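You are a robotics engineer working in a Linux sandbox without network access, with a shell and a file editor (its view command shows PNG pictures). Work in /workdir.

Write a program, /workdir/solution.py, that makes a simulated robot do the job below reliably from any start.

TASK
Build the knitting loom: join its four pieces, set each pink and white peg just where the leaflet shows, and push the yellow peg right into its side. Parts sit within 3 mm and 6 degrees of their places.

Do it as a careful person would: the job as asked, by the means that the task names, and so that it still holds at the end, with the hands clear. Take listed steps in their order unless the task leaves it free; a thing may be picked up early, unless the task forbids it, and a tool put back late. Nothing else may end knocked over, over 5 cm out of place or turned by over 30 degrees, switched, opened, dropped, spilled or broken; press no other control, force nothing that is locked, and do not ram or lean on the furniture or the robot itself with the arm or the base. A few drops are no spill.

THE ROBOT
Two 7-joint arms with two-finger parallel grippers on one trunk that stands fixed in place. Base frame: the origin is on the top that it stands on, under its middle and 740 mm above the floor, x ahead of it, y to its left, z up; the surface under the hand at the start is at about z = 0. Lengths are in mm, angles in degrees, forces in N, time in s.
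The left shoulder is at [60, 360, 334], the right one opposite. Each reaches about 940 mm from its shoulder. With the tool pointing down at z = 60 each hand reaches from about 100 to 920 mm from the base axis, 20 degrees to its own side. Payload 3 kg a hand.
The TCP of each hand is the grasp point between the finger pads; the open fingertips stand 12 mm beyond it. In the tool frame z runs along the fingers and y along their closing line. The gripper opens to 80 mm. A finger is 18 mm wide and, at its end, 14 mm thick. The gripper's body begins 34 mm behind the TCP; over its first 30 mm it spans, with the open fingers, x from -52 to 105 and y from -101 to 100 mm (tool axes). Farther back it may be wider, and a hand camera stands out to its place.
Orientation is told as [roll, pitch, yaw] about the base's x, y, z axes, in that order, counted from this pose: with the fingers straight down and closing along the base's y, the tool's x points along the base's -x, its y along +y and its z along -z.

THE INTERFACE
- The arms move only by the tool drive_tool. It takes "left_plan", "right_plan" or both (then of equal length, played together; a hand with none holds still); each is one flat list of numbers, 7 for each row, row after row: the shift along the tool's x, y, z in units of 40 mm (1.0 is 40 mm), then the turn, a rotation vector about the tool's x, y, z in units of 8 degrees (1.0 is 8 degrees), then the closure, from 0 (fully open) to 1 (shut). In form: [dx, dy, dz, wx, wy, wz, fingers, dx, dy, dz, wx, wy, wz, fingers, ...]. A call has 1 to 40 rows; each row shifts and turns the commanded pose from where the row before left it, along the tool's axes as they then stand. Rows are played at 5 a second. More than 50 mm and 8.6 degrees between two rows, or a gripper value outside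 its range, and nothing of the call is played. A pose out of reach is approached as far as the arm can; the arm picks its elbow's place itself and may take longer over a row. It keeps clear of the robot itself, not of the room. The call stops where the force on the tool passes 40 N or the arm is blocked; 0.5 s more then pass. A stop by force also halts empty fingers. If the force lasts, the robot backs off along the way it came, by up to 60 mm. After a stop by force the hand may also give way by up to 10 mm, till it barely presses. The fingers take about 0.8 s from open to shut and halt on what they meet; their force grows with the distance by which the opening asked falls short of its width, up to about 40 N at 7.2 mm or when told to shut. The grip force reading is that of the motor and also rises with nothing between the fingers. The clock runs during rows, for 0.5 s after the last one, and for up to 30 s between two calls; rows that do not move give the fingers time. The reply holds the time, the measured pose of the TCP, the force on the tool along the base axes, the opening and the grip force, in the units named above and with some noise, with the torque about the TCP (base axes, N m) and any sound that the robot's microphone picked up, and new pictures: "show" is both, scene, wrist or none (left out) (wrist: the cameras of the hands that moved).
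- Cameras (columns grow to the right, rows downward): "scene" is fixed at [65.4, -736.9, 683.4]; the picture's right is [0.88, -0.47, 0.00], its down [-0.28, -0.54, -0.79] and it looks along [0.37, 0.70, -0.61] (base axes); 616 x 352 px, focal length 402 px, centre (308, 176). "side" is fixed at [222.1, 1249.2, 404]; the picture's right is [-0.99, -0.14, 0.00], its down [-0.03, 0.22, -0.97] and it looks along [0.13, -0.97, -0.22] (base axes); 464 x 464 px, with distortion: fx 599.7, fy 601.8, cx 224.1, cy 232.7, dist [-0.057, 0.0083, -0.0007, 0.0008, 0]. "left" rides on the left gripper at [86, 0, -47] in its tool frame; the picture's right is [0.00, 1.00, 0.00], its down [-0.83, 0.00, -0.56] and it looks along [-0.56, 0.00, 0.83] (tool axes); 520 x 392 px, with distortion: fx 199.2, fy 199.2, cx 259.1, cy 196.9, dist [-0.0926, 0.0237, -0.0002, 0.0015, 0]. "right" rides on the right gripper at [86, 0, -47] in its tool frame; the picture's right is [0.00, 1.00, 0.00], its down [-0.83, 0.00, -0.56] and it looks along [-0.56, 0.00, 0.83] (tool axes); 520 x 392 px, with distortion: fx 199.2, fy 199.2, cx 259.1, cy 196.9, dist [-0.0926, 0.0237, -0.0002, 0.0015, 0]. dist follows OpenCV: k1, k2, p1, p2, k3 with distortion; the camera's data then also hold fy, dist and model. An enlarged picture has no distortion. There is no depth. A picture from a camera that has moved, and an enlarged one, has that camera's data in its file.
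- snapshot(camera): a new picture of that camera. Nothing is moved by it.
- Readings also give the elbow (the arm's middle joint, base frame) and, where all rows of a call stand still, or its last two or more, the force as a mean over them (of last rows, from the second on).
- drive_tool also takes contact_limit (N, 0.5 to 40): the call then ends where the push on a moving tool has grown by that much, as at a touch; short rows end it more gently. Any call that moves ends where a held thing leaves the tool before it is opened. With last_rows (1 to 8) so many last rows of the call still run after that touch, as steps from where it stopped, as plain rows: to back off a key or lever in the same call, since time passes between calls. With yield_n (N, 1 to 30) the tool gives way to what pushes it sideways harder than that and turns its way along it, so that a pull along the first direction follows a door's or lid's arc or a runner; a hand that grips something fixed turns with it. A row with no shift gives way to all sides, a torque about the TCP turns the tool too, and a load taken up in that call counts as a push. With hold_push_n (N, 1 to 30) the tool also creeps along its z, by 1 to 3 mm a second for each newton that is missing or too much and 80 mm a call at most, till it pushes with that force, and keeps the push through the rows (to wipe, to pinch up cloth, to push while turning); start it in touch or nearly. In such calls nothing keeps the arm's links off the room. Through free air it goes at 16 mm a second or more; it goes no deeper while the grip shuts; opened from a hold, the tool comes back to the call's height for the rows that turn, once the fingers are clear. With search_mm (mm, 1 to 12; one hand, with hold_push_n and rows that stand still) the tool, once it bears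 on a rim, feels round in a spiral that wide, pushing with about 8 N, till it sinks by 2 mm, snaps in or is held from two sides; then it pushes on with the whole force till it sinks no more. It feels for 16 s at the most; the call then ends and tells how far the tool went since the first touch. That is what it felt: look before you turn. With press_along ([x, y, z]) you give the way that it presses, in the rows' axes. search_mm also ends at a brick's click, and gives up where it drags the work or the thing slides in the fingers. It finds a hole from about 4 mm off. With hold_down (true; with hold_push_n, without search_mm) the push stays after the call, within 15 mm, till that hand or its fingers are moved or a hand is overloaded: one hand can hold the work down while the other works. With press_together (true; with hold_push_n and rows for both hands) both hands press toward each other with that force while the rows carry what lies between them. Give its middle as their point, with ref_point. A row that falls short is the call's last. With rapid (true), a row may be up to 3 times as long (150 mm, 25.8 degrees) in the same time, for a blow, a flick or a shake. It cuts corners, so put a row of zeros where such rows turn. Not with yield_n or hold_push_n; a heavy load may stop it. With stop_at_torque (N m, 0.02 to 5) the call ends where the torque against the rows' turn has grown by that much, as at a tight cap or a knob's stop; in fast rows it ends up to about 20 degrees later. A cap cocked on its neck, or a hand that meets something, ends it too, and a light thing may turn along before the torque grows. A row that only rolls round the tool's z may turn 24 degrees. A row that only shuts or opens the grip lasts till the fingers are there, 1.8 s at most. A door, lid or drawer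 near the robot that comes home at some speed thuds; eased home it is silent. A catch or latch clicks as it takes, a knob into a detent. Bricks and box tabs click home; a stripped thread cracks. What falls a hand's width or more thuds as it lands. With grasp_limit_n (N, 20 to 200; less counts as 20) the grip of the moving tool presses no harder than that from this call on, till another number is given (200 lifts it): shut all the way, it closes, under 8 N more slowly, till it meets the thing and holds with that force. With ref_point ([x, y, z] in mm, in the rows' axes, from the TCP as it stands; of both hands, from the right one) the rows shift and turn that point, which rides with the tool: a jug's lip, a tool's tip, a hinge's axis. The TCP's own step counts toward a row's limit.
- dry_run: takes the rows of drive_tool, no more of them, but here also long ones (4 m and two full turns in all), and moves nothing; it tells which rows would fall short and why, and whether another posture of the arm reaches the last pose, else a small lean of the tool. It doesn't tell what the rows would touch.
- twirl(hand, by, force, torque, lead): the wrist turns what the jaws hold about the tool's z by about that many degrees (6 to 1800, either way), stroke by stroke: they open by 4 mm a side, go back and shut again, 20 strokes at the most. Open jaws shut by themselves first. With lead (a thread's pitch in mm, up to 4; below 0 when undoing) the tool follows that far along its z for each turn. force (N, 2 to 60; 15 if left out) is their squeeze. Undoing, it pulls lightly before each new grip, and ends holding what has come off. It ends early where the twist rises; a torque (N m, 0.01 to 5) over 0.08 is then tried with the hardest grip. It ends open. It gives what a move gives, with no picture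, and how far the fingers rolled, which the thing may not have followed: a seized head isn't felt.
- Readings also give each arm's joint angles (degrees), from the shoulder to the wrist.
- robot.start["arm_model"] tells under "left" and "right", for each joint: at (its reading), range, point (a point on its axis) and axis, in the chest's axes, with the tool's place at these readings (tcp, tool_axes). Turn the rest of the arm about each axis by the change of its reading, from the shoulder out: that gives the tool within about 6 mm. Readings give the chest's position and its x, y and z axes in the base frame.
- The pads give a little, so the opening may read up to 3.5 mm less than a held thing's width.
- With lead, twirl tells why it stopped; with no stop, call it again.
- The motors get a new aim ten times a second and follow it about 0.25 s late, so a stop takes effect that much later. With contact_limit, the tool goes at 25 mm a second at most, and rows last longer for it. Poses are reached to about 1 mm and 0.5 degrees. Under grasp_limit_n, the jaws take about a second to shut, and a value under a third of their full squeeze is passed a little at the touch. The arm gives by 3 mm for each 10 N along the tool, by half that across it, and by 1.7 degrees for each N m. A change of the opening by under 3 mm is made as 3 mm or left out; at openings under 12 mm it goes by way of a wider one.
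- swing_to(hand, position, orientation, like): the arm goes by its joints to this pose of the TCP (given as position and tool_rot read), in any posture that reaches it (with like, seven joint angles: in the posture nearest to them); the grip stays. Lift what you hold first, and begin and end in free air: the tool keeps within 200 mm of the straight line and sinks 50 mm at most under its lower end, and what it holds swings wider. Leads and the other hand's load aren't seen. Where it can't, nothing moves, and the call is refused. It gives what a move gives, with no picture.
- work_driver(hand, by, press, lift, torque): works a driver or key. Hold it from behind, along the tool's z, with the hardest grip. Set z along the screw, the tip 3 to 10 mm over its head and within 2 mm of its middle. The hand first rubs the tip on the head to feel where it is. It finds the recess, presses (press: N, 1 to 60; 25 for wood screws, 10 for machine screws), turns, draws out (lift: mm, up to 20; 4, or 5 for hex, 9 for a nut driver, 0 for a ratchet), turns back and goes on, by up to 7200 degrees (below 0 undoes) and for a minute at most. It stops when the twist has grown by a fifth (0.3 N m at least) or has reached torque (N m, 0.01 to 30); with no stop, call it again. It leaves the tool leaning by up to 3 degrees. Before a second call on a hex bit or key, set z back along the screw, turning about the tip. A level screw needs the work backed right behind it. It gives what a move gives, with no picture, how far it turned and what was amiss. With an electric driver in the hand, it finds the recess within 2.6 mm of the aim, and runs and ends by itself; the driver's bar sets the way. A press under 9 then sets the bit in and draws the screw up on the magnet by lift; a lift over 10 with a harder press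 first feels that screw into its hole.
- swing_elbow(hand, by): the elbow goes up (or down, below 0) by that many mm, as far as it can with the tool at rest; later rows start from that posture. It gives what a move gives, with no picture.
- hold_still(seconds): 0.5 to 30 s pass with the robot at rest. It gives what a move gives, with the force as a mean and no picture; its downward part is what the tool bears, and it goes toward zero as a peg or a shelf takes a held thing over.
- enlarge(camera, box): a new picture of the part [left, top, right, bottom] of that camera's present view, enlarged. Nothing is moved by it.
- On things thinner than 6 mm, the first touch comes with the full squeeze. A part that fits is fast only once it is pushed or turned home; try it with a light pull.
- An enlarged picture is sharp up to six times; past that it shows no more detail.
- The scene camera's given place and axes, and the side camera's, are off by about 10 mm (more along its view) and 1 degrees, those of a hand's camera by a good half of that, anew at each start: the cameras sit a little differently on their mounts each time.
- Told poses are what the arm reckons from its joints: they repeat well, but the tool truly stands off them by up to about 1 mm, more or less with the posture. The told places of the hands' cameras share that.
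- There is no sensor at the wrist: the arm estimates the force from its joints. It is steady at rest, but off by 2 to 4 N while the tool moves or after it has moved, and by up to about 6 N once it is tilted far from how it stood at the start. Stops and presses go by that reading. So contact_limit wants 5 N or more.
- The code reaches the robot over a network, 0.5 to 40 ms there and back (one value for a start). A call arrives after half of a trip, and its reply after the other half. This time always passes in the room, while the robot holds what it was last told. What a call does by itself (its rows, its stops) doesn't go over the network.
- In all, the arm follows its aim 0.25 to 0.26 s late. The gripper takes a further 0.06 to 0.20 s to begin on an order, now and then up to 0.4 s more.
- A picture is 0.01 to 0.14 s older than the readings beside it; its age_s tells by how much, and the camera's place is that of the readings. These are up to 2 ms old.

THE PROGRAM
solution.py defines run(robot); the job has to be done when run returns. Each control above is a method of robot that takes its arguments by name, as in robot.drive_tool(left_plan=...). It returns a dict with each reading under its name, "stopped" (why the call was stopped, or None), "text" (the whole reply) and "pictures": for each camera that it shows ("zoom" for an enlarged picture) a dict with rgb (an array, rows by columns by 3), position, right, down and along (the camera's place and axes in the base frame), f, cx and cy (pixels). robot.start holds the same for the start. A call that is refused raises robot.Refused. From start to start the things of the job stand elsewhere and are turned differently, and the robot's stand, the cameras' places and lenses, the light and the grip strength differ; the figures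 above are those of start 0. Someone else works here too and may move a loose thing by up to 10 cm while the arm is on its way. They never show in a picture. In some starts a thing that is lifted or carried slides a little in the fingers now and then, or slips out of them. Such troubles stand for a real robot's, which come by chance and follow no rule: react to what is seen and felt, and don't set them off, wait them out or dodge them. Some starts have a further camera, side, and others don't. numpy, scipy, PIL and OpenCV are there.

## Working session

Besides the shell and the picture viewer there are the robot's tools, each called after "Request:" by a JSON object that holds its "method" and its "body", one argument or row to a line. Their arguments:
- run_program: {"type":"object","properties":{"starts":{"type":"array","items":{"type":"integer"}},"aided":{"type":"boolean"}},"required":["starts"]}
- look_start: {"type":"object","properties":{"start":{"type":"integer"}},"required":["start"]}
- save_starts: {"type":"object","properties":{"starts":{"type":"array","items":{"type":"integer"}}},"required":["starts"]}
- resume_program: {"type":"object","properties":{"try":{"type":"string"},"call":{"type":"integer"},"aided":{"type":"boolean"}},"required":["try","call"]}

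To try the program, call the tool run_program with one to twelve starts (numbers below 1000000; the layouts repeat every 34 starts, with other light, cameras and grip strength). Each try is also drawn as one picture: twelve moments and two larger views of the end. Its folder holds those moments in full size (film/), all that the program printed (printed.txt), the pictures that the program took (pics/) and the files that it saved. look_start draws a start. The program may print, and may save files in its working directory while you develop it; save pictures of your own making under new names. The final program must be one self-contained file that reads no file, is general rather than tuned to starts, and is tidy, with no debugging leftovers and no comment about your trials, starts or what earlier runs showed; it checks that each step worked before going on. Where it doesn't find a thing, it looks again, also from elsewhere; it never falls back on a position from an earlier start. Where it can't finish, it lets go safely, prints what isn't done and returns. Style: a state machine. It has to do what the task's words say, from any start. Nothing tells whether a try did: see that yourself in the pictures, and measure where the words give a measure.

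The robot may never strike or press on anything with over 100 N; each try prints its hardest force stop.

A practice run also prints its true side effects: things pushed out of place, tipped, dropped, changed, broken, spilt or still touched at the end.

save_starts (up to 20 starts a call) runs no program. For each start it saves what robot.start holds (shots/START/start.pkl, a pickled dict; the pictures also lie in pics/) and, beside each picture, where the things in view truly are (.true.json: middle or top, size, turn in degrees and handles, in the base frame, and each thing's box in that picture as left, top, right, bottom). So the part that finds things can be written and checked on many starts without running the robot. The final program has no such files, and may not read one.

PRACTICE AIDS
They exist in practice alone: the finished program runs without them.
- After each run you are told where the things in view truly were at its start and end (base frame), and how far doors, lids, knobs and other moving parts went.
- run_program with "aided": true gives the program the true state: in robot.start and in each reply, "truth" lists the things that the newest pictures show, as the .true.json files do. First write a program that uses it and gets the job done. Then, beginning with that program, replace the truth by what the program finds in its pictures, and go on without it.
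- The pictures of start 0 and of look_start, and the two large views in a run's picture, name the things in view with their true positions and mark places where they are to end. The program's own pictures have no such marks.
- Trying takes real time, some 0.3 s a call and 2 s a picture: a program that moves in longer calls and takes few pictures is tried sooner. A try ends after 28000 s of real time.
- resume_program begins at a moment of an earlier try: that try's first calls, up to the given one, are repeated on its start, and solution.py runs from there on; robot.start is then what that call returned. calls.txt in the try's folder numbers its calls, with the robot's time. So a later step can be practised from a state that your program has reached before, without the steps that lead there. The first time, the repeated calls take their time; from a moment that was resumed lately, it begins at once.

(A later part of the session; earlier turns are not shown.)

View /tmp/m.jpg

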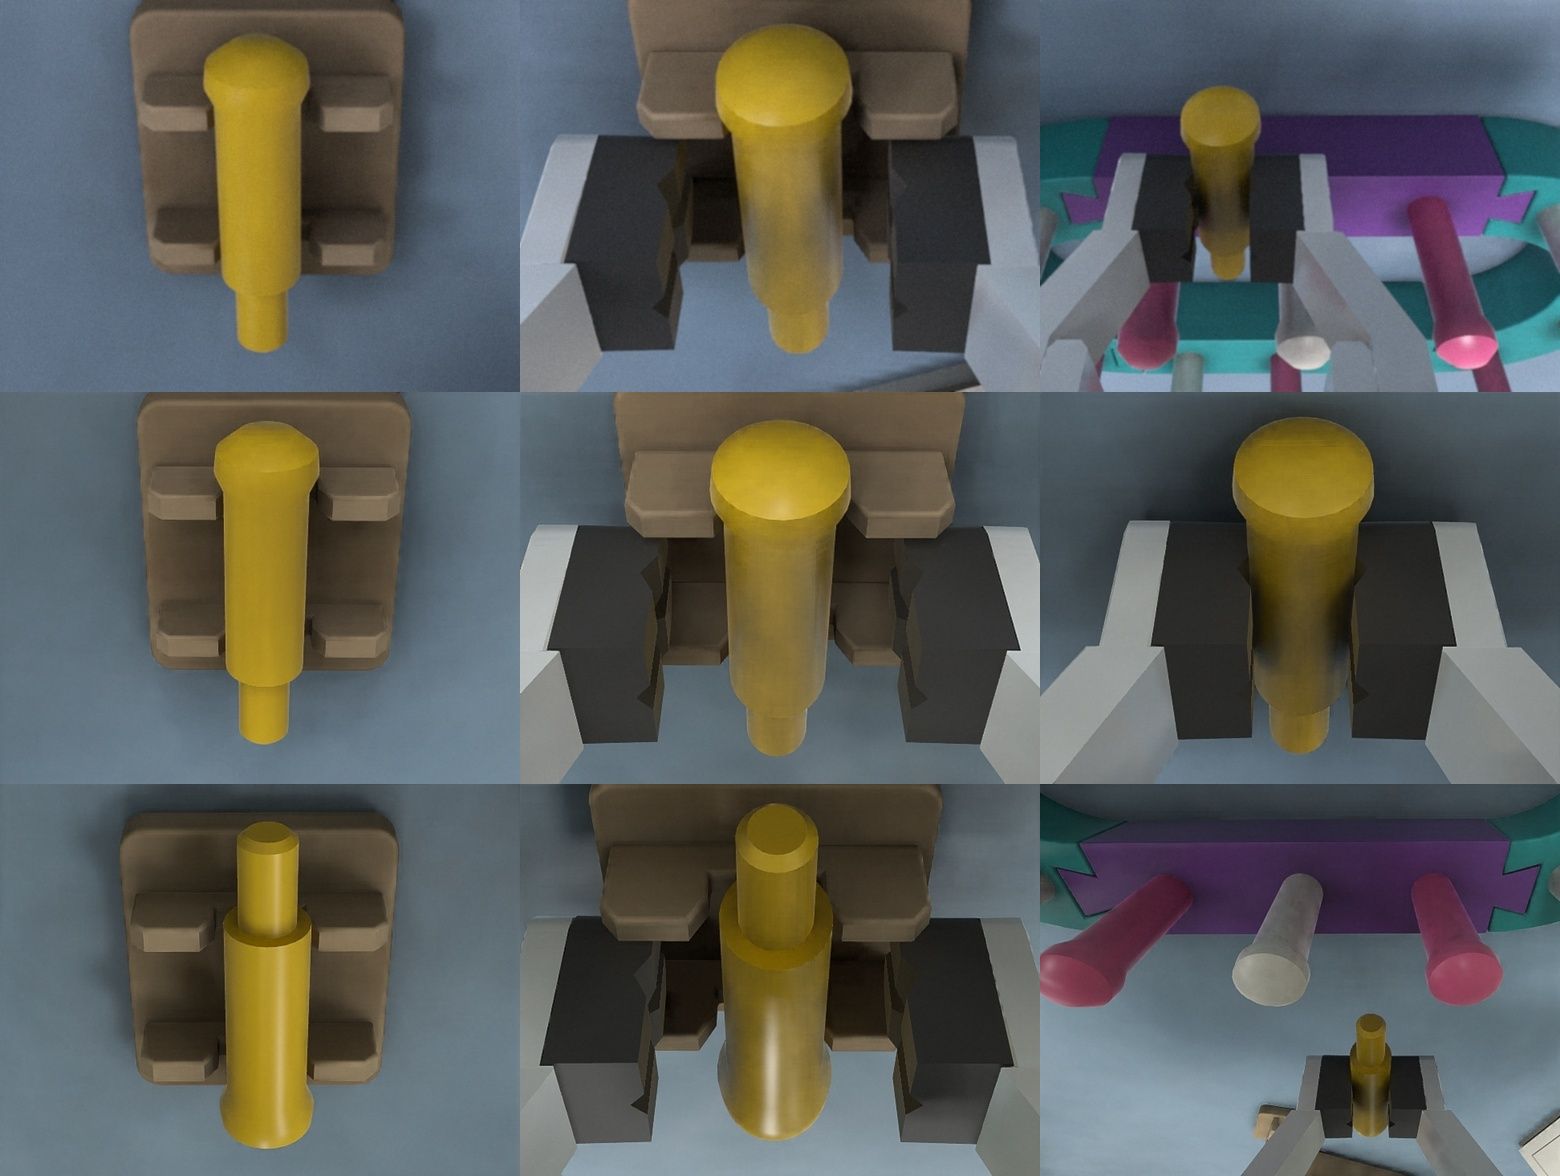

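```bash
cd /workdir && wc -l src/*.py && cat src/60_planning.py
```

```text
   111 src/00_head.py
   242 src/10_shapes.py
   286 src/20_vision.py
   366 src/30_finding.py
   178 src/40_arms.py
    94 src/50_world.py
   139 src/55_loom.py
   307 src/60_planning.py
   591 src/70_job.py
  2314 total
# ---------------------------------------------------------------- planning

@dataclass(eq=False)
class Grasp:
    """The tool's pose in a thing's frame; `joints` are the dovetail seats that its camera sees well.

    With a skew the fingers come down turned about the vertical, and swing the thing square as they shut.
    """
    pose: np.ndarray
    opening: float
    cost: float
    joints: tuple = ()
    skew: float = 0.0

    def on(self, pose):
        """The tool's pose for taking a thing that has this pose."""
        tool = pose @ self.pose
        return shifted(frame(yaw=self.skew) @ shifted(tool, -tool[:3, 3]), tool[:3, 3])


def tip_depth(lean):
    """How far the lowest edge of a leaning fingertip is below the TCP."""
    return 12 * math.cos(math.radians(lean)) + 9 * abs(math.sin(math.radians(lean)))


def roomy(shape, grasps):
    """Those grasps with which the hand's body stays clear of the thing that it holds."""
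    return [grasp for grasp in grasps
            if box_distance(carry(inv(grasp.pose), shape.balls[:, :3]), BODY_BOXES).min() > 3]


def with_skews(shape, grasps):
    """The grasps, followed by skewed forms of those that are near the thing's middle."""
    return grasps + [Grasp(grasp.pose, grasp.opening + 0.65 * abs(skew), grasp.cost + 2 + abs(skew) / 15, (), skew)
                     for grasp in grasps if norm(grasp.pose[:3, 3] - shape.middle) < 21 for skew in (-45, -28, 28, 45)]


LEANS = {0: 0.0, 15: 1.2, -15: 2.0, 30: 2.5, -28: 4.0, 40: 4.0, 47: 5.0}
BAR_GRASPS = with_skews(BAR, roomy(BAR, [
    Grasp(tool_frame(x, 0, 2.5 + tip_depth(lean), yaw, lean), 46, cost + abs(x) / 25,
          ("teal bar",) * (lean in (0, 15) and -20 < x * math.cos(math.radians(yaw)) <= 0))
    for lean, cost in LEANS.items() for x in (0, -19, 19, -45, 45) for yaw in (0, 180)]))
BEND_GRASPS = roomy(BEND, [
    Grasp(frame(yaw=side * along) @ tool_frame(49.5, 0, 2.5 + tip_depth(lean), -side * 90, lean), 46,
          cost + abs(along - 30) / 60, (seat,) * (lean in (0, 15) and 15 <= along <= 60))
    for lean, cost in LEANS.items() for seat, side in BENDS.items() for along in range(-75, 76, 15)])
UPRIGHT_GRASPS = [Grasp(tool_frame(0, 0, 34, 0, lean), 24, cost) for lean, cost in {**LEANS, 55: 6.0}.items()]
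LYING_GRASPS = with_skews(PEG, [
    Grasp(inv(lying_pose(frame())) @ tool_frame(x, 0, 1.5 + tip_depth(lean), yaw, lean), 22, cost)
    for lean, cost in {0: 0.0, 15: 0.3, -15: 0.6, 30: 0.6, 48: 1.0}.items()
    for x in (0, 10 if lean == 48 else 5) for yaw in (0, 180)])
CRADLE_GRASPS = [Grasp(frame(z=28, pitch=-90) @ tool_frame(0, 0, 6.9, yaw), 26, 0.0) for yaw in (0, 180)]


def grasps_for(thing):
    if thing.shape is not PEG:
        return BAR_GRASPS if thing.shape is BAR else BEND_GRASPS
    if thing.upright:
        return UPRIGHT_GRASPS
    return CRADLE_GRASPS if thing.colour == "yellow" else LYING_GRASPS


def suits(grasp, berth):
    """Whether a thing can be put into a berth with this grasp, the camera being high enough to see a hole."""
    if berth.depth == HEIGHT:
        return berth.seat in grasp.joints
    tool = berth.pose @ grasp.pose
    return not grasp.skew and tool[2, 2] < -0.55 and (not berth.hosts or tool[2, 0] > -0.35)


@dataclass(eq=False)
class Task:
    """A thing goes from its origin, which is its pose turned by one of its symmetries, into a berth."""
    thing: Thing
    origin: np.ndarray
    berth: Berth
    arm: Arm
    grasp: Grasp
    cost: float

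    @property
    def pick(self):
        return self.grasp.on(self.origin)

    @property
    def over_pick(self):
        return raised(self.pick, 72)

    def over_berth(self, held):
        """The tool's pose from which the berth is looked at first."""
        tool = self.berth.pose @ frame(z=self.berth.depth + 9) @ inv(held)
        return raised(tool, 40 if self.berth.seat == YELLOW else 0 if self.thing.shape is PEG else 15)


def rate(room, arm, tool, opening, sight):
    """The cost of having the hand at a pose, where it has to see a point; infinite if it can't be there."""
    spare = min(arm.spare_reach(tool), arm.spare_reach(raised(tool, max(0.0, 125 - tool[2, 3]))))
    gap = room.hand_gap(tool, opening, 14) if spare > 0 else 0
    if gap < 1.2:
        return math.inf
    return (5 * ramp(gap, 8, 1) ** 2 + 0.5 * ramp(gap, 14, 4) + 2 * ramp(spare, 25, 0)
            + abs(arm.stance(tool)[3] + 30 * arm.side) / 400
            + ramp(room.sight_gap(sight, carry(raised(tool, 25), MOUNT[:3, 3])), 8, 1))


def cheapest(costs, room, pose):
    """Of some arms and grasps, each with a cost, the best for a thing at this pose: the whole cost and the pair."""
    best = math.inf, None
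    for (arm, grasp), own in sorted(costs.items(), key=lambda item: item[1]):
        if own < best[0] - 0.7:
            total = own + rate(room, arm, pose @ grasp.pose, grasp.opening, raised(pose, 22)[:3, 3])
            best = (total, (arm, grasp)) if total < best[0] else best
    return best


def racked(thing):
    return thing.shape is PEG and thing.upright and thing.pose[2, 3] > 5


def postures(thing):
    """The poses in which a thing may be put down on the table, with its middle over the origin."""
    if thing.shape is not PEG:
        return [frame(*-thing.shape.middle[:2])]
    return [frame()] * (thing.colour != "yellow") + [lying_pose(frame())] * (not thing.upright)


class Planner:
    """Chooses arms, grasps and places for the things as they stand now."""

    def __init__(self, arms, clutter, things):
        self.arms = arms
        self.clutter = clutter
        self.things = things

    def room(self, without=(), extra=()):
        """The room without some things; the yellow peg's cradle leaves space for the fingers."""
        cradled = any(thing.colour == "yellow" for thing in without)
        things = [thing for thing in self.things if thing not in without and not (cradled and thing.shape is CRADLE)]
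        return Room(self.clutter, things + list(extra), self.arms)

    def holds(self, thing, room=None):
        """For each arm and grasp that can take the thing: the cost, and the thing's pose turned to suit it."""
        room = room or self.room([thing])
        poses = [thing.pose @ turn for turn in symmetries(thing)] if thing.shape is PEG else [thing.pose]
        holds = {}
        for grasp, arm in itertools.product(grasps_for(thing), self.arms):
            if grasp.skew and any(cost < 5 and not other.skew for (_, other), (cost, _) in holds.items()):
                break
            costs = [rate(room, arm, grasp.on(pose), grasp.opening, raised(pose, 22)[:3, 3]) for pose in poses]
            swung = grasp.on(thing.pose) @ inv(grasp.pose)
            if min(costs) < math.inf and not (grasp.skew and room.gap(swung, [thing.shape.box], 5) < 5):
                holds[arm, grasp] = grasp.cost + min(costs), poses[np.argmin(costs)]
        return holds

    @staticmethod
    def settings(room, arm, grasp, berth):
        """The ways to put a thing into a berth with an arm and a grasp, as (cost, turned berth), the best first."""
        if not suits(grasp, berth):
            return []
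        model = Thing(*KINDS.get(berth.seat, (PEG if berth.depth else BEND, "")), berth.pose)
        mouth = raised(berth.pose, 16)[:3, 3]
        ways = [(rate(room, arm, way.pose @ grasp.pose, grasp.opening, mouth), way)
                for way in map(berth.turned, symmetries(model))]
        return sorted((way for way in ways if way[0] < math.inf), key=lambda way: way[0])

    def tasks(self, things, berths):
        """Ways to bring one of the things straight into one of the berths: two for each arm and grasp."""
        room, ways = self.room(things if len(things) == 1 else ()), {}
        for thing in things:
            for hold, (cost, origin) in self.holds(thing).items():
                if hold not in ways:
                    ways[hold] = sorted((way for berth in berths for way in self.settings(room, *hold, berth)[:2]),
                                        key=lambda way: way[0])
                yield from (Task(thing, origin, way, *hold, cost + more) for more, way in ways[hold][:2])

    def onward(self, thing, berths):
        """For the arms and grasps that can bring a thing to one of the berths, or stand it up, what that costs."""
        room = self.room([thing] + [other for other in self.things if {thing.shape, other.shape} <= {BAR, BEND}])
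        costs = {}
        for arm, grasp in itertools.product(self.arms, grasps_for(thing)):
            ways = [cost for berth in berths for cost, _ in self.settings(room, arm, grasp, berth)[:1]]
            if len(postures(thing)) > 1 and suits(grasp, Berth("", [], frame())):
                ways.append(4.0)
            if ways:
                costs[arm, grasp] = grasp.cost + min(ways)
        return costs

    def detours(self, thing, berths, model):
        """Ways to put a thing on a free spot, clear of the finished loom, from where it can go on to a berth."""
        room, holds = self.room([thing], model.pieces), self.holds(thing)
        for posture in postures(thing):
            first = {hold: cost for hold, (cost, _) in holds.items() if (posture @ hold[1].pose)[2, 2] < -0.55}
            second = self.onward(replace(thing, pose=posture), berths) if first else {}
            for spot, cost in self.free_spots(room, thing, first, second) if second else []:
                for yaw in range(0, 360, 30):
                    pose = frame(*spot, 0, yaw) @ posture
                    if room.gap(pose, [thing.shape.box], 15) >= 15 and not in_the_way(replace(thing, pose=pose), model):
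                        (there, hold), (further, _) = cheapest(first, room, pose), cheapest(second, room, pose)
                        if there + further < math.inf:
                            yield Task(thing, holds[hold][1], Berth("", [], pose), *hold, cost + there + further)

    def resting_place(self, task):
        """Where to put down a thing that can't be set: where it came from, but a peg from a rack on the table."""
        room, hold = self.room([task.thing]), {(task.arm, task.grasp): 0.0}
        places = [(0.0 if not racked(replace(task.thing, pose=task.origin)) else 20.0, task.pick @ inv(task.grasp.pose))]
        for spot, cost in self.free_spots(room, task.thing, hold) if places[0][0] else []:
            places += [(cost + cheapest(hold, room, pose)[0], pose)
                       for pose in (frame(*spot, 0, yaw) for yaw in range(0, 360, 30))]
        return min(places, key=lambda place: place[0])[1]

    @staticmethod
    def free_spots(room, thing, *legs):
        """A few roomy spots for a thing, each with a cost, that an arm of each leg of its way reaches with ease."""
        space = np.minimum(room.free_space(FLOOR), room.free_space(FLOOR, 40) - 30)
        strain = np.max([np.min([np.abs(np.linalg.norm(FLOOR - arm.base[:2], axis=1) - 500)
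                                 for arm in {arm for arm, _ in leg}], axis=0) for leg in legs], axis=0)
        needed = 40 if thing.shape is PEG else 55
        costs = (3 * ramp(space, needed + 60, needed) + 3 * ramp(strain, 120, 300)
                 + np.linalg.norm(FLOOR - thing.place[:2], axis=1) / 600)
        costs[(space < needed) | (strain > 290)] = math.inf
        for _ in range(6):
            if costs.min() < math.inf:
                spot = FLOOR[costs.argmin()]
                yield spot, costs.min()
                costs[np.linalg.norm(FLOOR - spot, axis=1) < 80] = math.inf

    def sites(self):
        """Places for the loom that are roomy and in reach, each with a rough cost: the best three for each turn."""
        model = Loom.finished(frame())
        ring = np.vstack([piece.bounds[::3] for piece in model.pieces] + [[(0, 65, 0), (0, -65, 0), (0, 0, 0)]])
        lane = [(x, y, 0) for x in (-5, 43) for y in (-90, -125)]
        holes = [model.parts[seat].pose[:3, 3] for seat in PEG_SEATS]
        spots = FLOOR[(np.abs(FLOOR[:, 1]) < 560) & (FLOOR[:, 0] > 130)]
        pieces = [thing for thing in self.things if thing.shape in (BAR, BEND)]
        teal = [cKDTree(piece.balls()[:, :2]) for piece in pieces if piece.colour == "teal"]
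        fetchers = {frozenset(arm for arm, _ in self.holds(peg, self.room(pieces + [peg])))
                    for peg in self.things if peg.shape is PEG}
        room = self.room(pieces)
        for yaw in range(0, 360, 15):
            rings, rims, seats = (spots[:, None] + carry(frame(yaw=yaw), points)[:, :2]
                                  for points in (ring, [*ring, *lane], holes))
            low, middle, high = (room.free_space(rims, above).min(1) for above in (-1, 40, 75))
            costs = 3 * ramp(low, 70, 20) ** 2 + 2 * ramp(middle, 110, 30) ** 2 + 4 * ramp(high, 140, 50) ** 2
            costs[(low < 20) | (high < 50)] = math.inf
            for piece in teal:
                costs += 1.5 * (piece.query(rings, distance_upper_bound=50)[0].min(1) < SITE_MARGIN + 5)
            radii = {arm: np.linalg.norm(seats - arm.base[:2], axis=2) for arm in self.arms}
            strain = {arm: 8 * ramp(radii[arm].max(1), 745, 785) + 4 * ramp(radii[arm].min(1), 320, 200)
                      for arm in self.arms}
            for arms in filter(None, fetchers):
                costs += np.min([strain[arm] for arm in arms], axis=0)
            for _ in range(3):
                if costs.min() < math.inf:
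                    spot = spots[costs.argmin()]
                    yield costs.min(), frame(*spot, 0, yaw)
                    costs[np.linalg.norm(spots - spot, axis=1) < 45] = math.inf

    def choose_site(self):
        """The site at which all the seats can be served with the least trouble."""
        parts = [thing for thing in self.things if thing.shape in (BAR, BEND) or thing.colour == "yellow"]
        holds = {thing: self.holds(thing) for thing in parts}
        bare = self.room([thing for thing in parts if thing.shape is not PEG])
        best = math.inf, None
        for cost, site in sorted(self.sites(), key=lambda item: item[0]):
            if cost >= best[0] - 2:
                break
            loom = Loom.finished(site)
            full = self.room([thing for thing in self.things if thing.shape not in (RACK, CRADLE)],
                             [loom.parts[seat] for seat in PEG_SEATS])
            costs = {}
            for thing, seat in itertools.product(parts, [*PIECES, YELLOW]):
                if (thing.shape, thing.colour) == KINDS[seat]:
                    free = thing.colour == "teal" and in_the_way(thing, loom)
                    detour = 0 if free else 5 if seat == YELLOW else 1.5
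                    costs[thing, seat] = min(
                        [grasp.cost + way[0] + min(detour, holds[thing].get((arm, grasp), [math.inf])[0])
                         for arm in self.arms for grasp in grasps_for(thing)
                         for way in self.settings(full if seat == YELLOW else bare, arm, grasp, loom.berth(seat))[:1]],
                        default=math.inf)
            bends = of_kind(parts, BEND, "teal")
            cost += sum(value for (_, seat), value in costs.items() if seat not in BENDS)
            cost += min(sum(costs[pair] for pair in zip(bends, seats)) for seats in itertools.permutations(BENDS))
            best = (cost, site) if cost < best[0] else best
        return best[1]


SITE_MARGIN = 32.0


def in_the_way(thing, loom):
    """Whether a loose thing lies where the pieces of this finished loom and the fingers that lay them will be."""
    ring = np.vstack([piece.balls()[:, :2] for piece in loom.pieces])
    return cKDTree(ring).query(thing.balls()[:, :2])[0].min() < (SITE_MARGIN / 2 if thing.shape is PEG else SITE_MARGIN)


def vantages(room, arms, point, bearing):
    """Arms and tool poses, the best first, that show a point slantwise from about this bearing."""
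    found = []
    for arm, aside, turn, lean, away in itertools.product(arms, (0, -20, 20, -38, 38), (0, -30, 30, -60, 60),
                                                          (0, 20), (165, 120)):
        eye = point + carry(frame(yaw=bearing + aside), [away, 0, 185])
        tool = tool_frame(*eye, bearing + aside + 180 + turn, lean) @ frame(*-MOUNT[:3, 3])
        x, y, depth = carry(inv(tool @ MOUNT), point)
        if (abs(x) < 0.8 * depth and -0.65 * depth < y < 0.2 * depth and arm.spare_reach(tool) > 10
                and room.hand_gap(tool, OPEN, 25) >= 25 and room.sight_gap(point, eye) > 5):
            found.append((2 * abs(aside) + abs(turn) + lean - away / 2, arm, tool))
    return sorted(found, key=lambda item: item[0])
```

```bash
cd /workdir && cat src/70_job.py | head -420
```

```text
# ---------------------------------------------------------------- the job

class State(Enum):
    SURVEY = auto()
    CHOOSE = auto()
    FIND_SIDE_HOLE = auto()
    PLAN_SITE = auto()
    FETCH = auto()
    CARRY = auto()
    AIM = auto()
    LAY = auto()
    ENTER = auto()
    SEAT = auto()
    RELEASE = auto()
    CHECK = auto()
    INSPECT = auto()
    RECOVER = auto()
    PARK = auto()
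    END = auto()


SURVEY_BEARINGS = {"right": (-80, -45, -10, 25, 60), "left": (-45, -10, 25, 60)}
MOST_SETBACKS = 6
MOST_TASKS = 60
EASY = 6.0
TOUCH = 10.0
HOVER = 2.5
BITE = 8.5
SEARCH = ((0, 0), (0, 0), (0.9, 0), (-0.9, 0), (0, 0.9), (0, -0.9), (1.8, 0), (-1.8, 0))
FAIR, POOR = 0.55, 0.3
IN_HAND = (1.5, 0.7, 0.7, 0.7, 1.5, 0.7)
SLIPPED = (5, 1, 5, 1.5, 10, 1.5)
# What may have become of a held thing: how far it has sunk, the slack and the reach of its fit, and how unlikely it is.
SLIPS = ((0, IN_HAND, 2, 0.0), (3, IN_HAND, 2, 0.1), (6, IN_HAND, 2, 0.1), (-3, IN_HAND, 2, 0.1), (0, SLIPPED, 9, 0.15))


class Job:
    """The state machine.  Each state has a method of its name, which returns the next state or raises Trouble."""

    def __init__(self, robot):
        self.rig = Rig(robot)
        self.things = []
        self.clutter = None
        self.loom = Loom()
        self.side_hole_sought = False
        self.task = None
        self.gripped = None
        self.held = None
        self.misses = 0
        self.surveys = 0
        self.tasks_begun = 0
        self.most_seated = 0
        self.setbacks = 0
        self.failures = Counter()

    def run(self):
        state = State.SURVEY
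        while state is not State.END:
            try:
                state = getattr(self, state.name.lower())()
            except Trouble as trouble:
                print(f"{state.name}: {trouble}")
                self.setbacks += 1
                state = State.RECOVER if self.setbacks < MOST_SETBACKS + 3 else State.END
        missing = [seat for seat in KINDS if seat not in self.loom.parts]
        print("Not done: " + ", ".join(missing) if missing else "The loom is built.")

    # -------- finding out

    def survey(self):
        """Maps the table with both cameras and works out how far the loom has got."""
        views = self.sweep((0, 12, -12)[self.surveys % 3])
        plan = Plan(views, WHOLE_TABLE if self.surveys else WORK_AREA)
        if self.clutter is None:
            calibrate_on_fingers(views)
            calibrate_on_things(views, find_flats(plan, 14))
        if len(self.loom.pieces) > 1:
            follow_loom(plan, list(self.loom.parts.values()))
        things = find_flats(plan, 5, self.things)
        for colour in ("pink", "white", "yellow"):
            things += find_pegs(plan, colour, things, self.things)
        things += ([cradle_under(peg) for peg in of_kind(things, PEG, "yellow") if on_cradle(peg)]
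                   or of_kind(self.things, CRADLE, "wood"))
        self.recognise(things)
        self.things, self.clutter = things, Clutter(views, things)
        self.surveys += 1
        unseen = [kind for kind, count in STOCK.items() if len(of_kind(things, *kind)) < count]
        return State.SURVEY if unseen and self.surveys % 3 else State.CHOOSE

    def sweep(self, shift):
        """Pictures of the whole table, taken at bearings that are shifted by so much."""
        self.clear_away(*self.rig.arms)
        views = []
        for arm in self.rig.arms:
            arm.grip(OPEN)
            for bearing in SURVEY_BEARINGS[arm.name]:
                arm.perch(bearing + shift)
                views += arm.tiles()
            arm.perch(arm.PARKING)
        return views

    def recognise(self, things):
        """Carries what is known over to newly found things: the purple bar's front, and seated pegs now hidden."""
        before, now = (of_kind(found, BAR, "purple") for found in (self.things, things))
        if before and now and before[0].pose[:3, 0] @ now[0].pose[:3, 0] < 0:
            now[0].pose = now[0].pose @ frame(yaw=180)
        stayed = before and now and np.abs(before[0].bounds - now[0].bounds).max() < 20
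        loom = Loom.recognised(things, now[0]) if now else Loom()
        for seat in set(self.loom.parts) - set(loom.parts) - set(PIECES):
            if loom.berth(seat) and len(of_kind(things, *KINDS[seat])) < STOCK[KINDS[seat]]:
                things.append(Thing(*KINDS[seat], loom.berth(seat).pose))
                loom.take(seat, things[-1])
        self.loom = loom if len(loom.parts) > 1 or (stayed and self.loom.parts) else Loom()
        self.side_hole_sought &= bool(stayed or self.loom.parts)

    def find_side_hole(self):
        """Looks at a long side of the purple bar, and turns the bar's frame if the hole is on the other."""
        bar = self.some(self.things, BAR, "purple")[0]
        room = self.planner.room()
        choices = []
        for turn in (frame(), frame(yaw=180)):
            hole = bar.pose @ turn @ SIDE_HOLE
            choices += [(cost + 60 * bool(arm.parked), arm, tool, turn)
                        for cost, arm, tool in vantages(room, self.rig.arms, hole[:3, 3], heading(hole[:3, 2]))[:4]]
        for _, arm, tool, turn in sorted(choices, key=lambda choice: choice[0]):
            if self.can_travel(arm, tool):
                self.travel(arm, tool)
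                view = arm.look(bar.bounds)
                self.refit(bar, view, 6)
                if side_hole_contrast(view, bar.pose @ turn) < 0.08:
                    turn = turn @ frame(yaw=180)
                bar.pose = bar.pose @ turn
                if turn[0, 0] < 0:
                    self.loom = Loom()
                break
        self.side_hole_sought = True
        return State.CHOOSE

    # -------- deciding

    @property
    def planner(self):
        return Planner(self.rig.arms, self.clutter, self.things)

    @staticmethod
    def some(things, shape, colour):
        found = of_kind(things, shape, colour)
        if not found:
            raise Trouble(f"no {Thing(shape, colour, frame()).name} is to be seen")
        return found

    def plan_site(self):
        self.loom.site = self.planner.choose_site()
        if self.loom.site is None:
            raise Trouble("there is no room for the loom")
        return State.CHOOSE

    def choose(self):
        """Picks the next task in the leaflet's order."""
        self.task = None
        open_seats = [[seat for seat in step if seat not in self.loom.parts] for step in STEPS]
        seats = next((seats for seats in open_seats if seats), None)
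        if seats is None:
            return State.INSPECT
        if self.tasks_begun >= MOST_TASKS:
            return State.PARK
        if not self.side_hole_sought:
            return State.FIND_SIDE_HOLE
        if self.loom.site is None:
            return State.PLAN_SITE
        self.task = next(filter(self.can_do, self.options(seats)), None)
        if self.task is None:
            raise Trouble(f"found no way to set the {seats[0]}")
        self.tasks_begun += 1
        return State.FETCH

    def options(self, seats):
        """Tasks, the best first, that clear the site, or else bring a thing to one of these seats or nearer to it."""
        planner, model = self.planner, Loom.finished(self.loom.site)
        loose = [thing for thing in self.things
                 if thing.shape in (BAR, BEND, PEG) and thing not in self.loom.parts.values()]
        due = self.some(loose, *KINDS[seats[0]])
        berths = [self.loom.berth(seat) for seat in seats]
        for thing, berth in itertools.product(due, berths):
            if self.loom.engaged(berth, thing):
                yield from self.best(planner.tasks([thing], [berth]))
        for thing in loose:
            if seats[0] in PIECES and due != [thing] and in_the_way(thing, model):
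                own = [model.berth(seat) for seat in self.loom.open_seats(thing)]
                yield from self.best(planner.detours(thing, own, model))
        direct = self.best(planner.tasks(due, berths))
        easy = [task for task in direct if self.reluctance(task) < EASY]
        yield from easy
        yield from self.best(direct[len(easy):] + [task for thing in due for task in planner.detours(thing, berths, model)])

    def best(self, tasks):
        """The most promising tasks; few of them take a thing with the same arm and grasp."""
        kept, alike = [], Counter()
        for task in sorted(tasks, key=self.reluctance):
            alike[task.thing, task.arm, task.grasp] += 1
            kept += [task] * (alike[task.thing, task.arm, task.grasp] <= 3)
        return kept[:36]

    def reluctance(self, task):
        """A task's cost, with what speaks against it now; pegs in the racks can wait, as they are in no danger."""
        return (task.cost + racked(task.thing) + 3 * (not task.berth.seat) + 0.5 * bool(task.arm.parked)
                + 2.5 * self.failures[task.arm, task.grasp, task.berth.seat])

    def can_do(self, task):
        """Whether there is a clear way to the thing and on to its berth, and the arm can follow it."""
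        arm, held = task.arm, inv(task.grasp.pose)
        there = self.planner.room().route(arm, arm.pose, task.over_pick, task.grasp.opening)
        onward = there and self.planner.room([task.thing]).route(arm, task.pick, task.over_berth(held),
                                                                 task.grasp.opening, (task.thing.shape, held))
        if not onward:
            return False
        self.make_room(arm, task.pick, task.berth.pose)
        if arm.can_follow([*there, task.pick, *onward, task.berth.pose @ task.grasp.pose]):
            return True
        if arm.parked:
            return False
        self.clear_away(arm)
        return self.can_do(task)

    # -------- moving a thing

    def fetch(self):
        """Goes to the thing, finds it anew from above and from close by, and grips it."""
        task, arm = self.task, self.task.arm
        arm.grip(task.grasp.opening)
        self.travel(arm, task.over_pick)
        task.thing.pose = task.origin
        view = arm.look(task.thing.bounds)
        if self.lies_reversed(task.thing, view):
            return State.CHOOSE
        task.origin = self.refit(task.thing, view, 6)
        arm.move(arm.drift @ raised(task.pick, 45))
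        arm.move(arm.drift @ task.pick, step=10, contact_limit=TOUCH)
        task.origin = self.refit(task.thing, arm.look(task.thing.bounds), 3, least=POOR)
        if apart(arm.pose, arm.drift @ task.pick) > 0.7:
            arm.move(arm.drift @ task.pick, step=3)
        arm.grip(0)
        self.held = inv(arm.pose) @ arm.drift @ task.pick @ inv(task.grasp.pose)
        self.held = self.gripped = shifted(self.held, [0, -(self.held @ task.grasp.pose)[1, 3], 0])
        self.check_grip()
        return State.SEAT if self.loom.engaged(task.berth, task.thing) else State.CARRY

    def carry(self):
        task = self.task
        self.travel(task.arm, task.over_berth(self.held), task.thing)
        self.misses = 0
        return State.AIM

    def aim(self):
        """Finds the thing in the hand and its berth in one wide picture."""
        task = self.task
        self.check_grip()
        view = self.wide_look()
        seen = self.locate_load(view)
        if not task.berth.hosts:
            return State.LAY
        if not seen:
            raise Trouble(f"the {task.thing.name} is not seen in the hand")
        self.locate_loom(view, task.berth.hosts)
        return State.ENTER

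    def lay(self):
        """Lowers the thing onto the table until it is there or is felt to touch."""
        task, arm = self.task, self.task.arm
        arm.move(self.tool_for(raised(task.berth.pose, 6)), step=10, contact_limit=TOUCH)
        arm.try_move(self.tool_for(raised(task.berth.pose, -0.3)), step=1.5, contact_limit=TOUCH)
        return State.RELEASE

    def enter(self):
        """Lines the thing up with its berth and feels it in; after a miss it aims a little beside the place."""
        task, arm, berth = self.task, self.task.arm, self.task.berth
        over = task.over_berth(self.held)
        arm.move(self.tool_for(berth.pose @ frame(z=berth.depth + 9)),
                 self.tool_for(berth.pose @ frame(z=berth.depth + HOVER + 1)), step=10, contact_limit=TOUCH)
        self.push(self.line_up(frame(*SEARCH[self.misses], berth.depth + HOVER)) - berth.depth + BITE)
        height = self.measure()[2, 3]
        if height > berth.depth - BITE / 2 and berth.seat in PEG_SEATS:
            arm.feel_round(-berth.pose[:3, 2])
            height = self.measure()[2, 3]
        if height < berth.depth - BITE / 2:
            return State.SEAT
        arm.move(shifted(arm.pose, (berth.depth + 9 - height) * berth.pose[:3, 2]), arm.drift @ over, step=5)
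        self.misses += 1
        if self.misses == len(SEARCH):
            raise Trouble(f"the {task.thing.name} did not go in")
        return State.AIM

    def seat(self):
        """Pushes the thing home; a bend is first turned about its joint, so that its open end will take the bar."""
        task = self.task
        for _ in range(4):
            error = self.measure()
            if task.berth.seat not in BENDS or abs(yaw_of(error)) < 0.2:
                break
            joint = task.thing.pose @ frame(*task.berth.mouths[0])
            self.nudge(joint @ frame(yaw=-yaw_of(error)) @ inv(joint) @ task.thing.pose)
        for _ in range(3):
            self.push(error[2, 3] + (2.5 if task.berth.seat == YELLOW else 1.2))
            error = self.measure()
            if error[2, 3] < 1.5:
                return State.RELEASE
        raise Trouble(f"the {task.thing.name} did not go home")

    def release(self):
        self.let_go()
        return State.CHECK

    def check(self):
        """Looks whether the thing is where it should be; one that is only nearly seated will be gripped again."""
        task, berth = self.task, self.task.berth
        view = task.arm.look(np.vstack([task.thing.bounds] + [host.bounds for host in berth.hosts]))
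        if berth.hosts:
            self.locate_loom(view, berth.hosts)
        self.refit(task.thing, view, 6, berth)
        if berth.hosts and not self.loom.engaged(berth, task.thing):
            raise Trouble(f"the {task.thing.name} is not in its seat")
        if berth.seat and (not berth.hosts or self.loom.misfit(berth.seat, task.thing) < SEATED):
            self.loom.take(berth.seat, task.thing)
            self.loom.settle()
        if len(self.loom.parts) > self.most_seated:
            self.most_seated, self.setbacks = len(self.loom.parts), 0
        self.side_hole_sought &= berth.seat != "purple bar"
        return State.CHOOSE

    # -------- ending

    def inspect(self):
        """Looks at the finished loom from all round until each part has been seen in its seat."""
        doubts = {seat: [] for seat in KINDS}
        for turn in (-55, 125, -145, 35):
            view = doubts and self.view_from(raised(self.loom.site, 20)[:3, 3], yaw_of(self.loom.site) + turn,
                                             np.vstack([thing.bounds for thing in self.loom.parts.values()]))
            if view:
                self.locate_loom(view)
                for seat in list(doubts):
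                    self.examine(seat, view, doubts)
        for seat in set(doubts) - set(PIECES):
            peg = self.loom.parts.pop(seat)
            peg.pose = (doubts[seat] or [peg.pose])[0]
        if not all(doubts.values()):
            raise Trouble(f"not seen in their seats: {', '.join(doubts)}")
        return State.CHOOSE if len(self.loom.parts) < len(KINDS) else State.PARK

    def examine(self, seat, view, doubts):
        """Lifts the doubt about a part that is seen in its seat, or notes where else it is seen."""
        thing = self.loom.parts[seat]
        fit = self.fit_resting(thing, view, 4, self.loom.berth(seat))
        if fit.quality > FAIR and self.loom.misfit(seat, replace(thing, pose=fit.pose)) < SEATED:
            del doubts[seat]
        elif fit.quality > FAIR:
            doubts[seat].append(fit.pose)

    def recover(self):
        """Puts down what a hand still holds, or what has stuck to a pad, and starts afresh from new pictures."""
        task = self.task
        if task:
            self.failures[task.arm, task.grasp, task.berth.seat] += 1
            for _ in range(3):
                if self.held is not None and task.arm.width > 5:
                    self.put_back()
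                self.let_go()
                task.arm.grip(0)
                if task.arm.width < 5:
                    break
                self.held = inv(task.grasp.pose)
        self.task = None
        return State.SURVEY if self.setbacks < MOST_SETBACKS else State.PARK

    def put_back(self):
        """Takes the held thing to a place of rest, unless it is in its berth by now."""
        arm, thing, berth = self.task.arm, self.task.thing, self.task.berth
        thing.pose = inv(arm.drift) @ arm.pose @ self.held
        if self.loom.engaged(berth, thing):
            return
        if berth.hosts and apart(thing.pose, berth.pose) < 30:
            arm.try_move(shifted(arm.pose, 20 * berth.pose[:3, 2]), step=5)
        goal = self.planner.resting_place(self.task) @ inv(self.held)
        way = self.planner.room([thing]).route(arm, arm.pose, raised(goal, 30), arm.width, (thing.shape, self.held))
        if not way or arm.try_move(*way):
            goal = raised(arm.pose, -carry(arm.pose @ self.held, thing.shape.bounds)[:, 2].min())
        arm.try_move(goal, step=4, contact_limit=TOUCH)

    def park(self):
        self.clear_away(*self.rig.arms)
        return State.END

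    # -------- what the states share: moving

    def travel(self, arm, goal, load=None):
        self.make_room(arm, goal)
        way = self.planner.room([load] if load else []).route(arm, arm.pose, goal, arm.width,
                                                              load and (load.shape, self.held))
        if not way:
            raise Trouble(f"the {arm.name} hand has no clear way")
        arm.move(*way)

    def can_travel(self, arm, goal):
        self.make_room(arm, goal)
        way = self.planner.room().route(arm, arm.pose, goal, arm.width)
        return bool(way) and arm.can_follow(way)

    def make_room(self, arm, *goals):
        """Parks the other arm, farther round if this one has to work near its shoulder."""
        other = arm.other
        self.clear_away(other)
        if other.parked == other.PARKING and any(apart(goal, frame(*other.base)) < 280 for goal in goals):
            other.perch(other.FAR_PARKING)

    def clear_away(self, *arms):
        """Takes arms up, in from the wall and out to their own sides."""
        arms = [arm for arm in arms if not arm.parked]
        for arm in arms:
            bearing, _, z, *turns = arm.stance(arm.pose)
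            high = arm.pose_at([bearing, 400, 380, *turns])
            way = self.clutter and self.planner.room().route(arm, arm.pose, high, arm.width)
```

```bash
cd /workdir && sed -n 420,600p src/70_job.py
```

```text
            way = self.clutter and self.planner.room().route(arm, arm.pose, high, arm.width)
            arm.try_move(*(way or [raised(arm.pose, max(0, 380 - z)), high]))
        for arm in arms[::-1]:
            arm.perch(arm.PARKING)

    def tool_for(self, pose):
        """The tool's pose that brings the held thing to this pose."""
        return self.task.arm.drift @ pose @ inv(self.held)

    def nudge(self, pose):
        """Moves the held thing toward a pose; a small step is cut short, as sticking joints tend to overshoot it."""
        arm = self.task.arm
        step = untwist(inv(arm.pose) @ self.tool_for(pose))
        arm.move(arm.pose @ twist(step - np.clip(0.4 * step, -0.4, 0.4)), step=3)

    def push(self, distance):
        """Moves the held thing along its berth, gently, and stops at a touch."""
        arm = self.task.arm
        arm.try_move(shifted(arm.pose, -distance * self.task.berth.pose[:3, 2]), step=1.5, contact_limit=TOUCH)
        self.check_grip()

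    def line_up(self, target):
        """Steers the held thing to a pose in its berth's frame; gives the height that it has then."""
        berth = self.task.berth
        for tries_left in range(4, -1, -1):
            pose = self.measure()
            miss = carry(pose, berth.mouths) - carry(target, berth.mouths)
            near = np.abs(miss[:, :2]).max() < (0.5 if self.task.thing.shape is PEG else 0.3)
            if not tries_left or (near and np.abs(miss[:, 2]).max() < 1.2):
                return pose[2, 3]
            self.nudge(berth.pose @ target)

    def let_go(self):
        """Opens the fingers and rises; a peg that clings to a pad is first freed by rocking the hand."""
        thing, arm, opening = self.task.thing, self.task.arm, self.task.grasp.opening
        held, self.held, level, width = self.held, None, arm.pose, arm.width
        arm.grip(opening)
        play = (opening - width) / 2
        for rock in (8, 10, 12) if held is not None and width > 5 else ():
            thing.pose = inv(arm.drift) @ level @ held
            aside = self.offside(thing, play) if thing.shape is PEG else 0
            if abs(aside) < max(play / 2, 1):
                break
            rocked = [level @ frame(pitch=rock), level @ frame(pitch=-rock), level]
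            level = level @ frame(y=0.7 * aside)
            arm.try_move(*rocked, level, contact_limit=2 * TOUCH)
        arm.try_move(raised(level, 72), step=20)

    def check_grip(self):
        least, most = (8, 15) if self.task.thing.shape is PEG else (26, 35)
        if not least < self.task.arm.width < most:
            raise Trouble(f"the {self.task.thing.name} is not in the grip")

    # -------- what the states share: seeing

    def view_from(self, point, bearing, bounds):
        """A picture of a point and what is round it from about this bearing; None if no hand can get there."""
        choices = vantages(self.planner.room(), self.rig.arms, point, bearing)
        for _, arm, tool in sorted(choices, key=lambda choice: choice[0] + 30 * bool(choice[1].parked))[:6]:
            if self.can_travel(arm, tool):
                self.travel(arm, tool)
                return arm.look(bounds)
        return None

    def fit_resting(self, thing, view, reach, berth=None):
        """Fits a thing that rests on the table or in a rack, or a peg that sits in a berth."""
        guess, slack, axes = thing.pose, ON_TABLE, np.eye(4)
        if thing.shape is not PEG:
            guess = levelled(thing.pose)
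        elif berth and berth.hosts:
            guess, slack, axes = berth.pose, (1, 1, 4, 1, 1, 0.1), berth.pose
        elif thing.upright:
            slack = (*ON_TABLE[:5], 0.1)
        others = [other for other in neighbours(thing, self.things) if other.shape is not CRADLE]
        return fit_shape(thing.shape, [thing.colour], guess, [view], slack, reach, others, axes)

    def refit(self, thing, view, reach, berth=None, least=FAIR):
        """Finds a thing that is not held where it should be, give or take `reach`, unless it is out of sight."""
        fit = self.fit_resting(thing, view, reach, berth)
        if fit.sought > 25:
            if fit.quality < least:
                raise Trouble(f"the {thing.name} is not where it was")
            thing.pose = fit.pose if thing.shape is PEG else levelled(fit.pose)
        return thing.pose

    def lies_reversed(self, thing, view):
        """Whether a lying peg turns out to have its head at the other end; its pose is then put right."""
        if thing.shape is not PEG or thing.upright:
            return False
        pose, own = thing.pose, self.fit_resting(thing, view, 6)
        thing.pose = end_for_end(pose)
        other = self.fit_resting(thing, view, 6)
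        better = other.quality > max(own.quality + 0.1, FAIR)
        thing.pose = other.pose if better else pose
        return better

    def locate_loom(self, view, hosts=()):
        """Finds the loom as a whole, and then some of its pieces one by one."""
        self.loom.square_up()
        if not any(self.locate(self.loom.pieces, view, reach) for reach in (8, 20)):
            raise Trouble("the loom is not where it was")
        for host in hosts:
            self.locate([host], view, 2)

    def locate(self, pieces, view, reach):
        """Finds some of the loom's pieces, as one body; tells whether they were seen."""
        group = Group([replace(piece, pose=levelled(piece.pose)) for piece in pieces])
        others = [thing for thing in self.things if thing not in pieces
                  and any(neighbours(piece, [thing]) for piece in pieces)]
        slack = (reach / 2, reach / 2, 0.7, 0.4, 0.4, reach / 2)
        fit = max((fit_shape(group, {piece.colour for piece in pieces}, np.eye(4), [view], slack, span, others)
                   for span in (reach, 0)), key=lambda fit: fit.quality)
        if fit.quality > 0.4:
            for piece, level in zip(pieces, group.things):
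                piece.pose = fit.pose @ level.pose
            self.loom.settle()
        return fit.quality > 0.4

    def locate_load(self, view):
        """Finds the held thing in the fingers; tells whether it was seen.

        Its pose at gripping stays the guess for later pictures, unless it has clearly slipped.
        """
        thing, best = self.task.thing, POOR
        thing.pose = view.tool @ self.held
        gripped, others = view.tool @ self.gripped, neighbours(thing, self.loom.parts.values())
        for sunk, slack, reach, doubt in SLIPS:
            if best < 1 - doubt:
                fit = fit_shape(thing.shape, [thing.colour], raised(gripped, -sunk), [view], slack, reach, others,
                                view.tool)
                if fit.quality - doubt > best and (fit.quality > FAIR or not doubt):
                    best, thing.pose, self.held = fit.quality - doubt, fit.pose, inv(view.tool) @ fit.pose
                    self.gripped = self.held if doubt else self.gripped
        return best > POOR

    def offside(self, peg, play):
        """How far along the closing line a peg has followed one of the fingers as they opened by `play` each."""
        view = self.task.arm.look(peg.bounds)
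        across, others = view.tool[:3, 1], neighbours(peg, self.loom.parts.values())
        fit = max((fit_shape(PEG, [peg.colour], shifted(peg.pose, side * play * across), [view], (2, 2, 2, 4, 4, 4), 3,
                             others, view.tool) for side in (0, -1, 1)), key=lambda fit: fit.quality)
        return across @ (carry(fit.pose, PEG.middle) - peg.place) if fit.quality > POOR else 0.0

    def wide_look(self):
        task, arm = self.task, self.task.arm
        return arm.look(np.vstack([carry(arm.pose @ self.held, task.thing.shape.bounds)]
                                  + [host.bounds for host in task.berth.hosts]))

    def close_look(self):
        task, arm = self.task, self.task.arm
        eye = carry(arm.pose, MOUNT[:3, 3])
        mouth = min(carry(task.berth.pose @ frame(z=task.berth.depth), task.berth.mouths),
                    key=lambda mouth: norm(mouth - eye))
        load = carry(arm.pose @ self.held, PEG.bounds) if task.thing.shape is PEG else cube(mouth + [0, 0, 12], 12)
        return arm.look(np.vstack([cube(mouth, 24), load]))

    def measure(self):
        """The held thing's pose in its berth's frame, from a close picture if that shows enough of the loom."""
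        berth, found = self.task.berth, False
        if berth.seat != YELLOW:
            view = self.close_look()
            self.locate_load(view)
            found = self.locate(berth.hosts, view, 2.5)
        if not found:
            view = self.wide_look()
            self.locate_load(view)
            self.locate_loom(view, berth.hosts)
        return inv(berth.pose) @ self.task.thing.pose


def run(robot):
    Job(robot).run()
```

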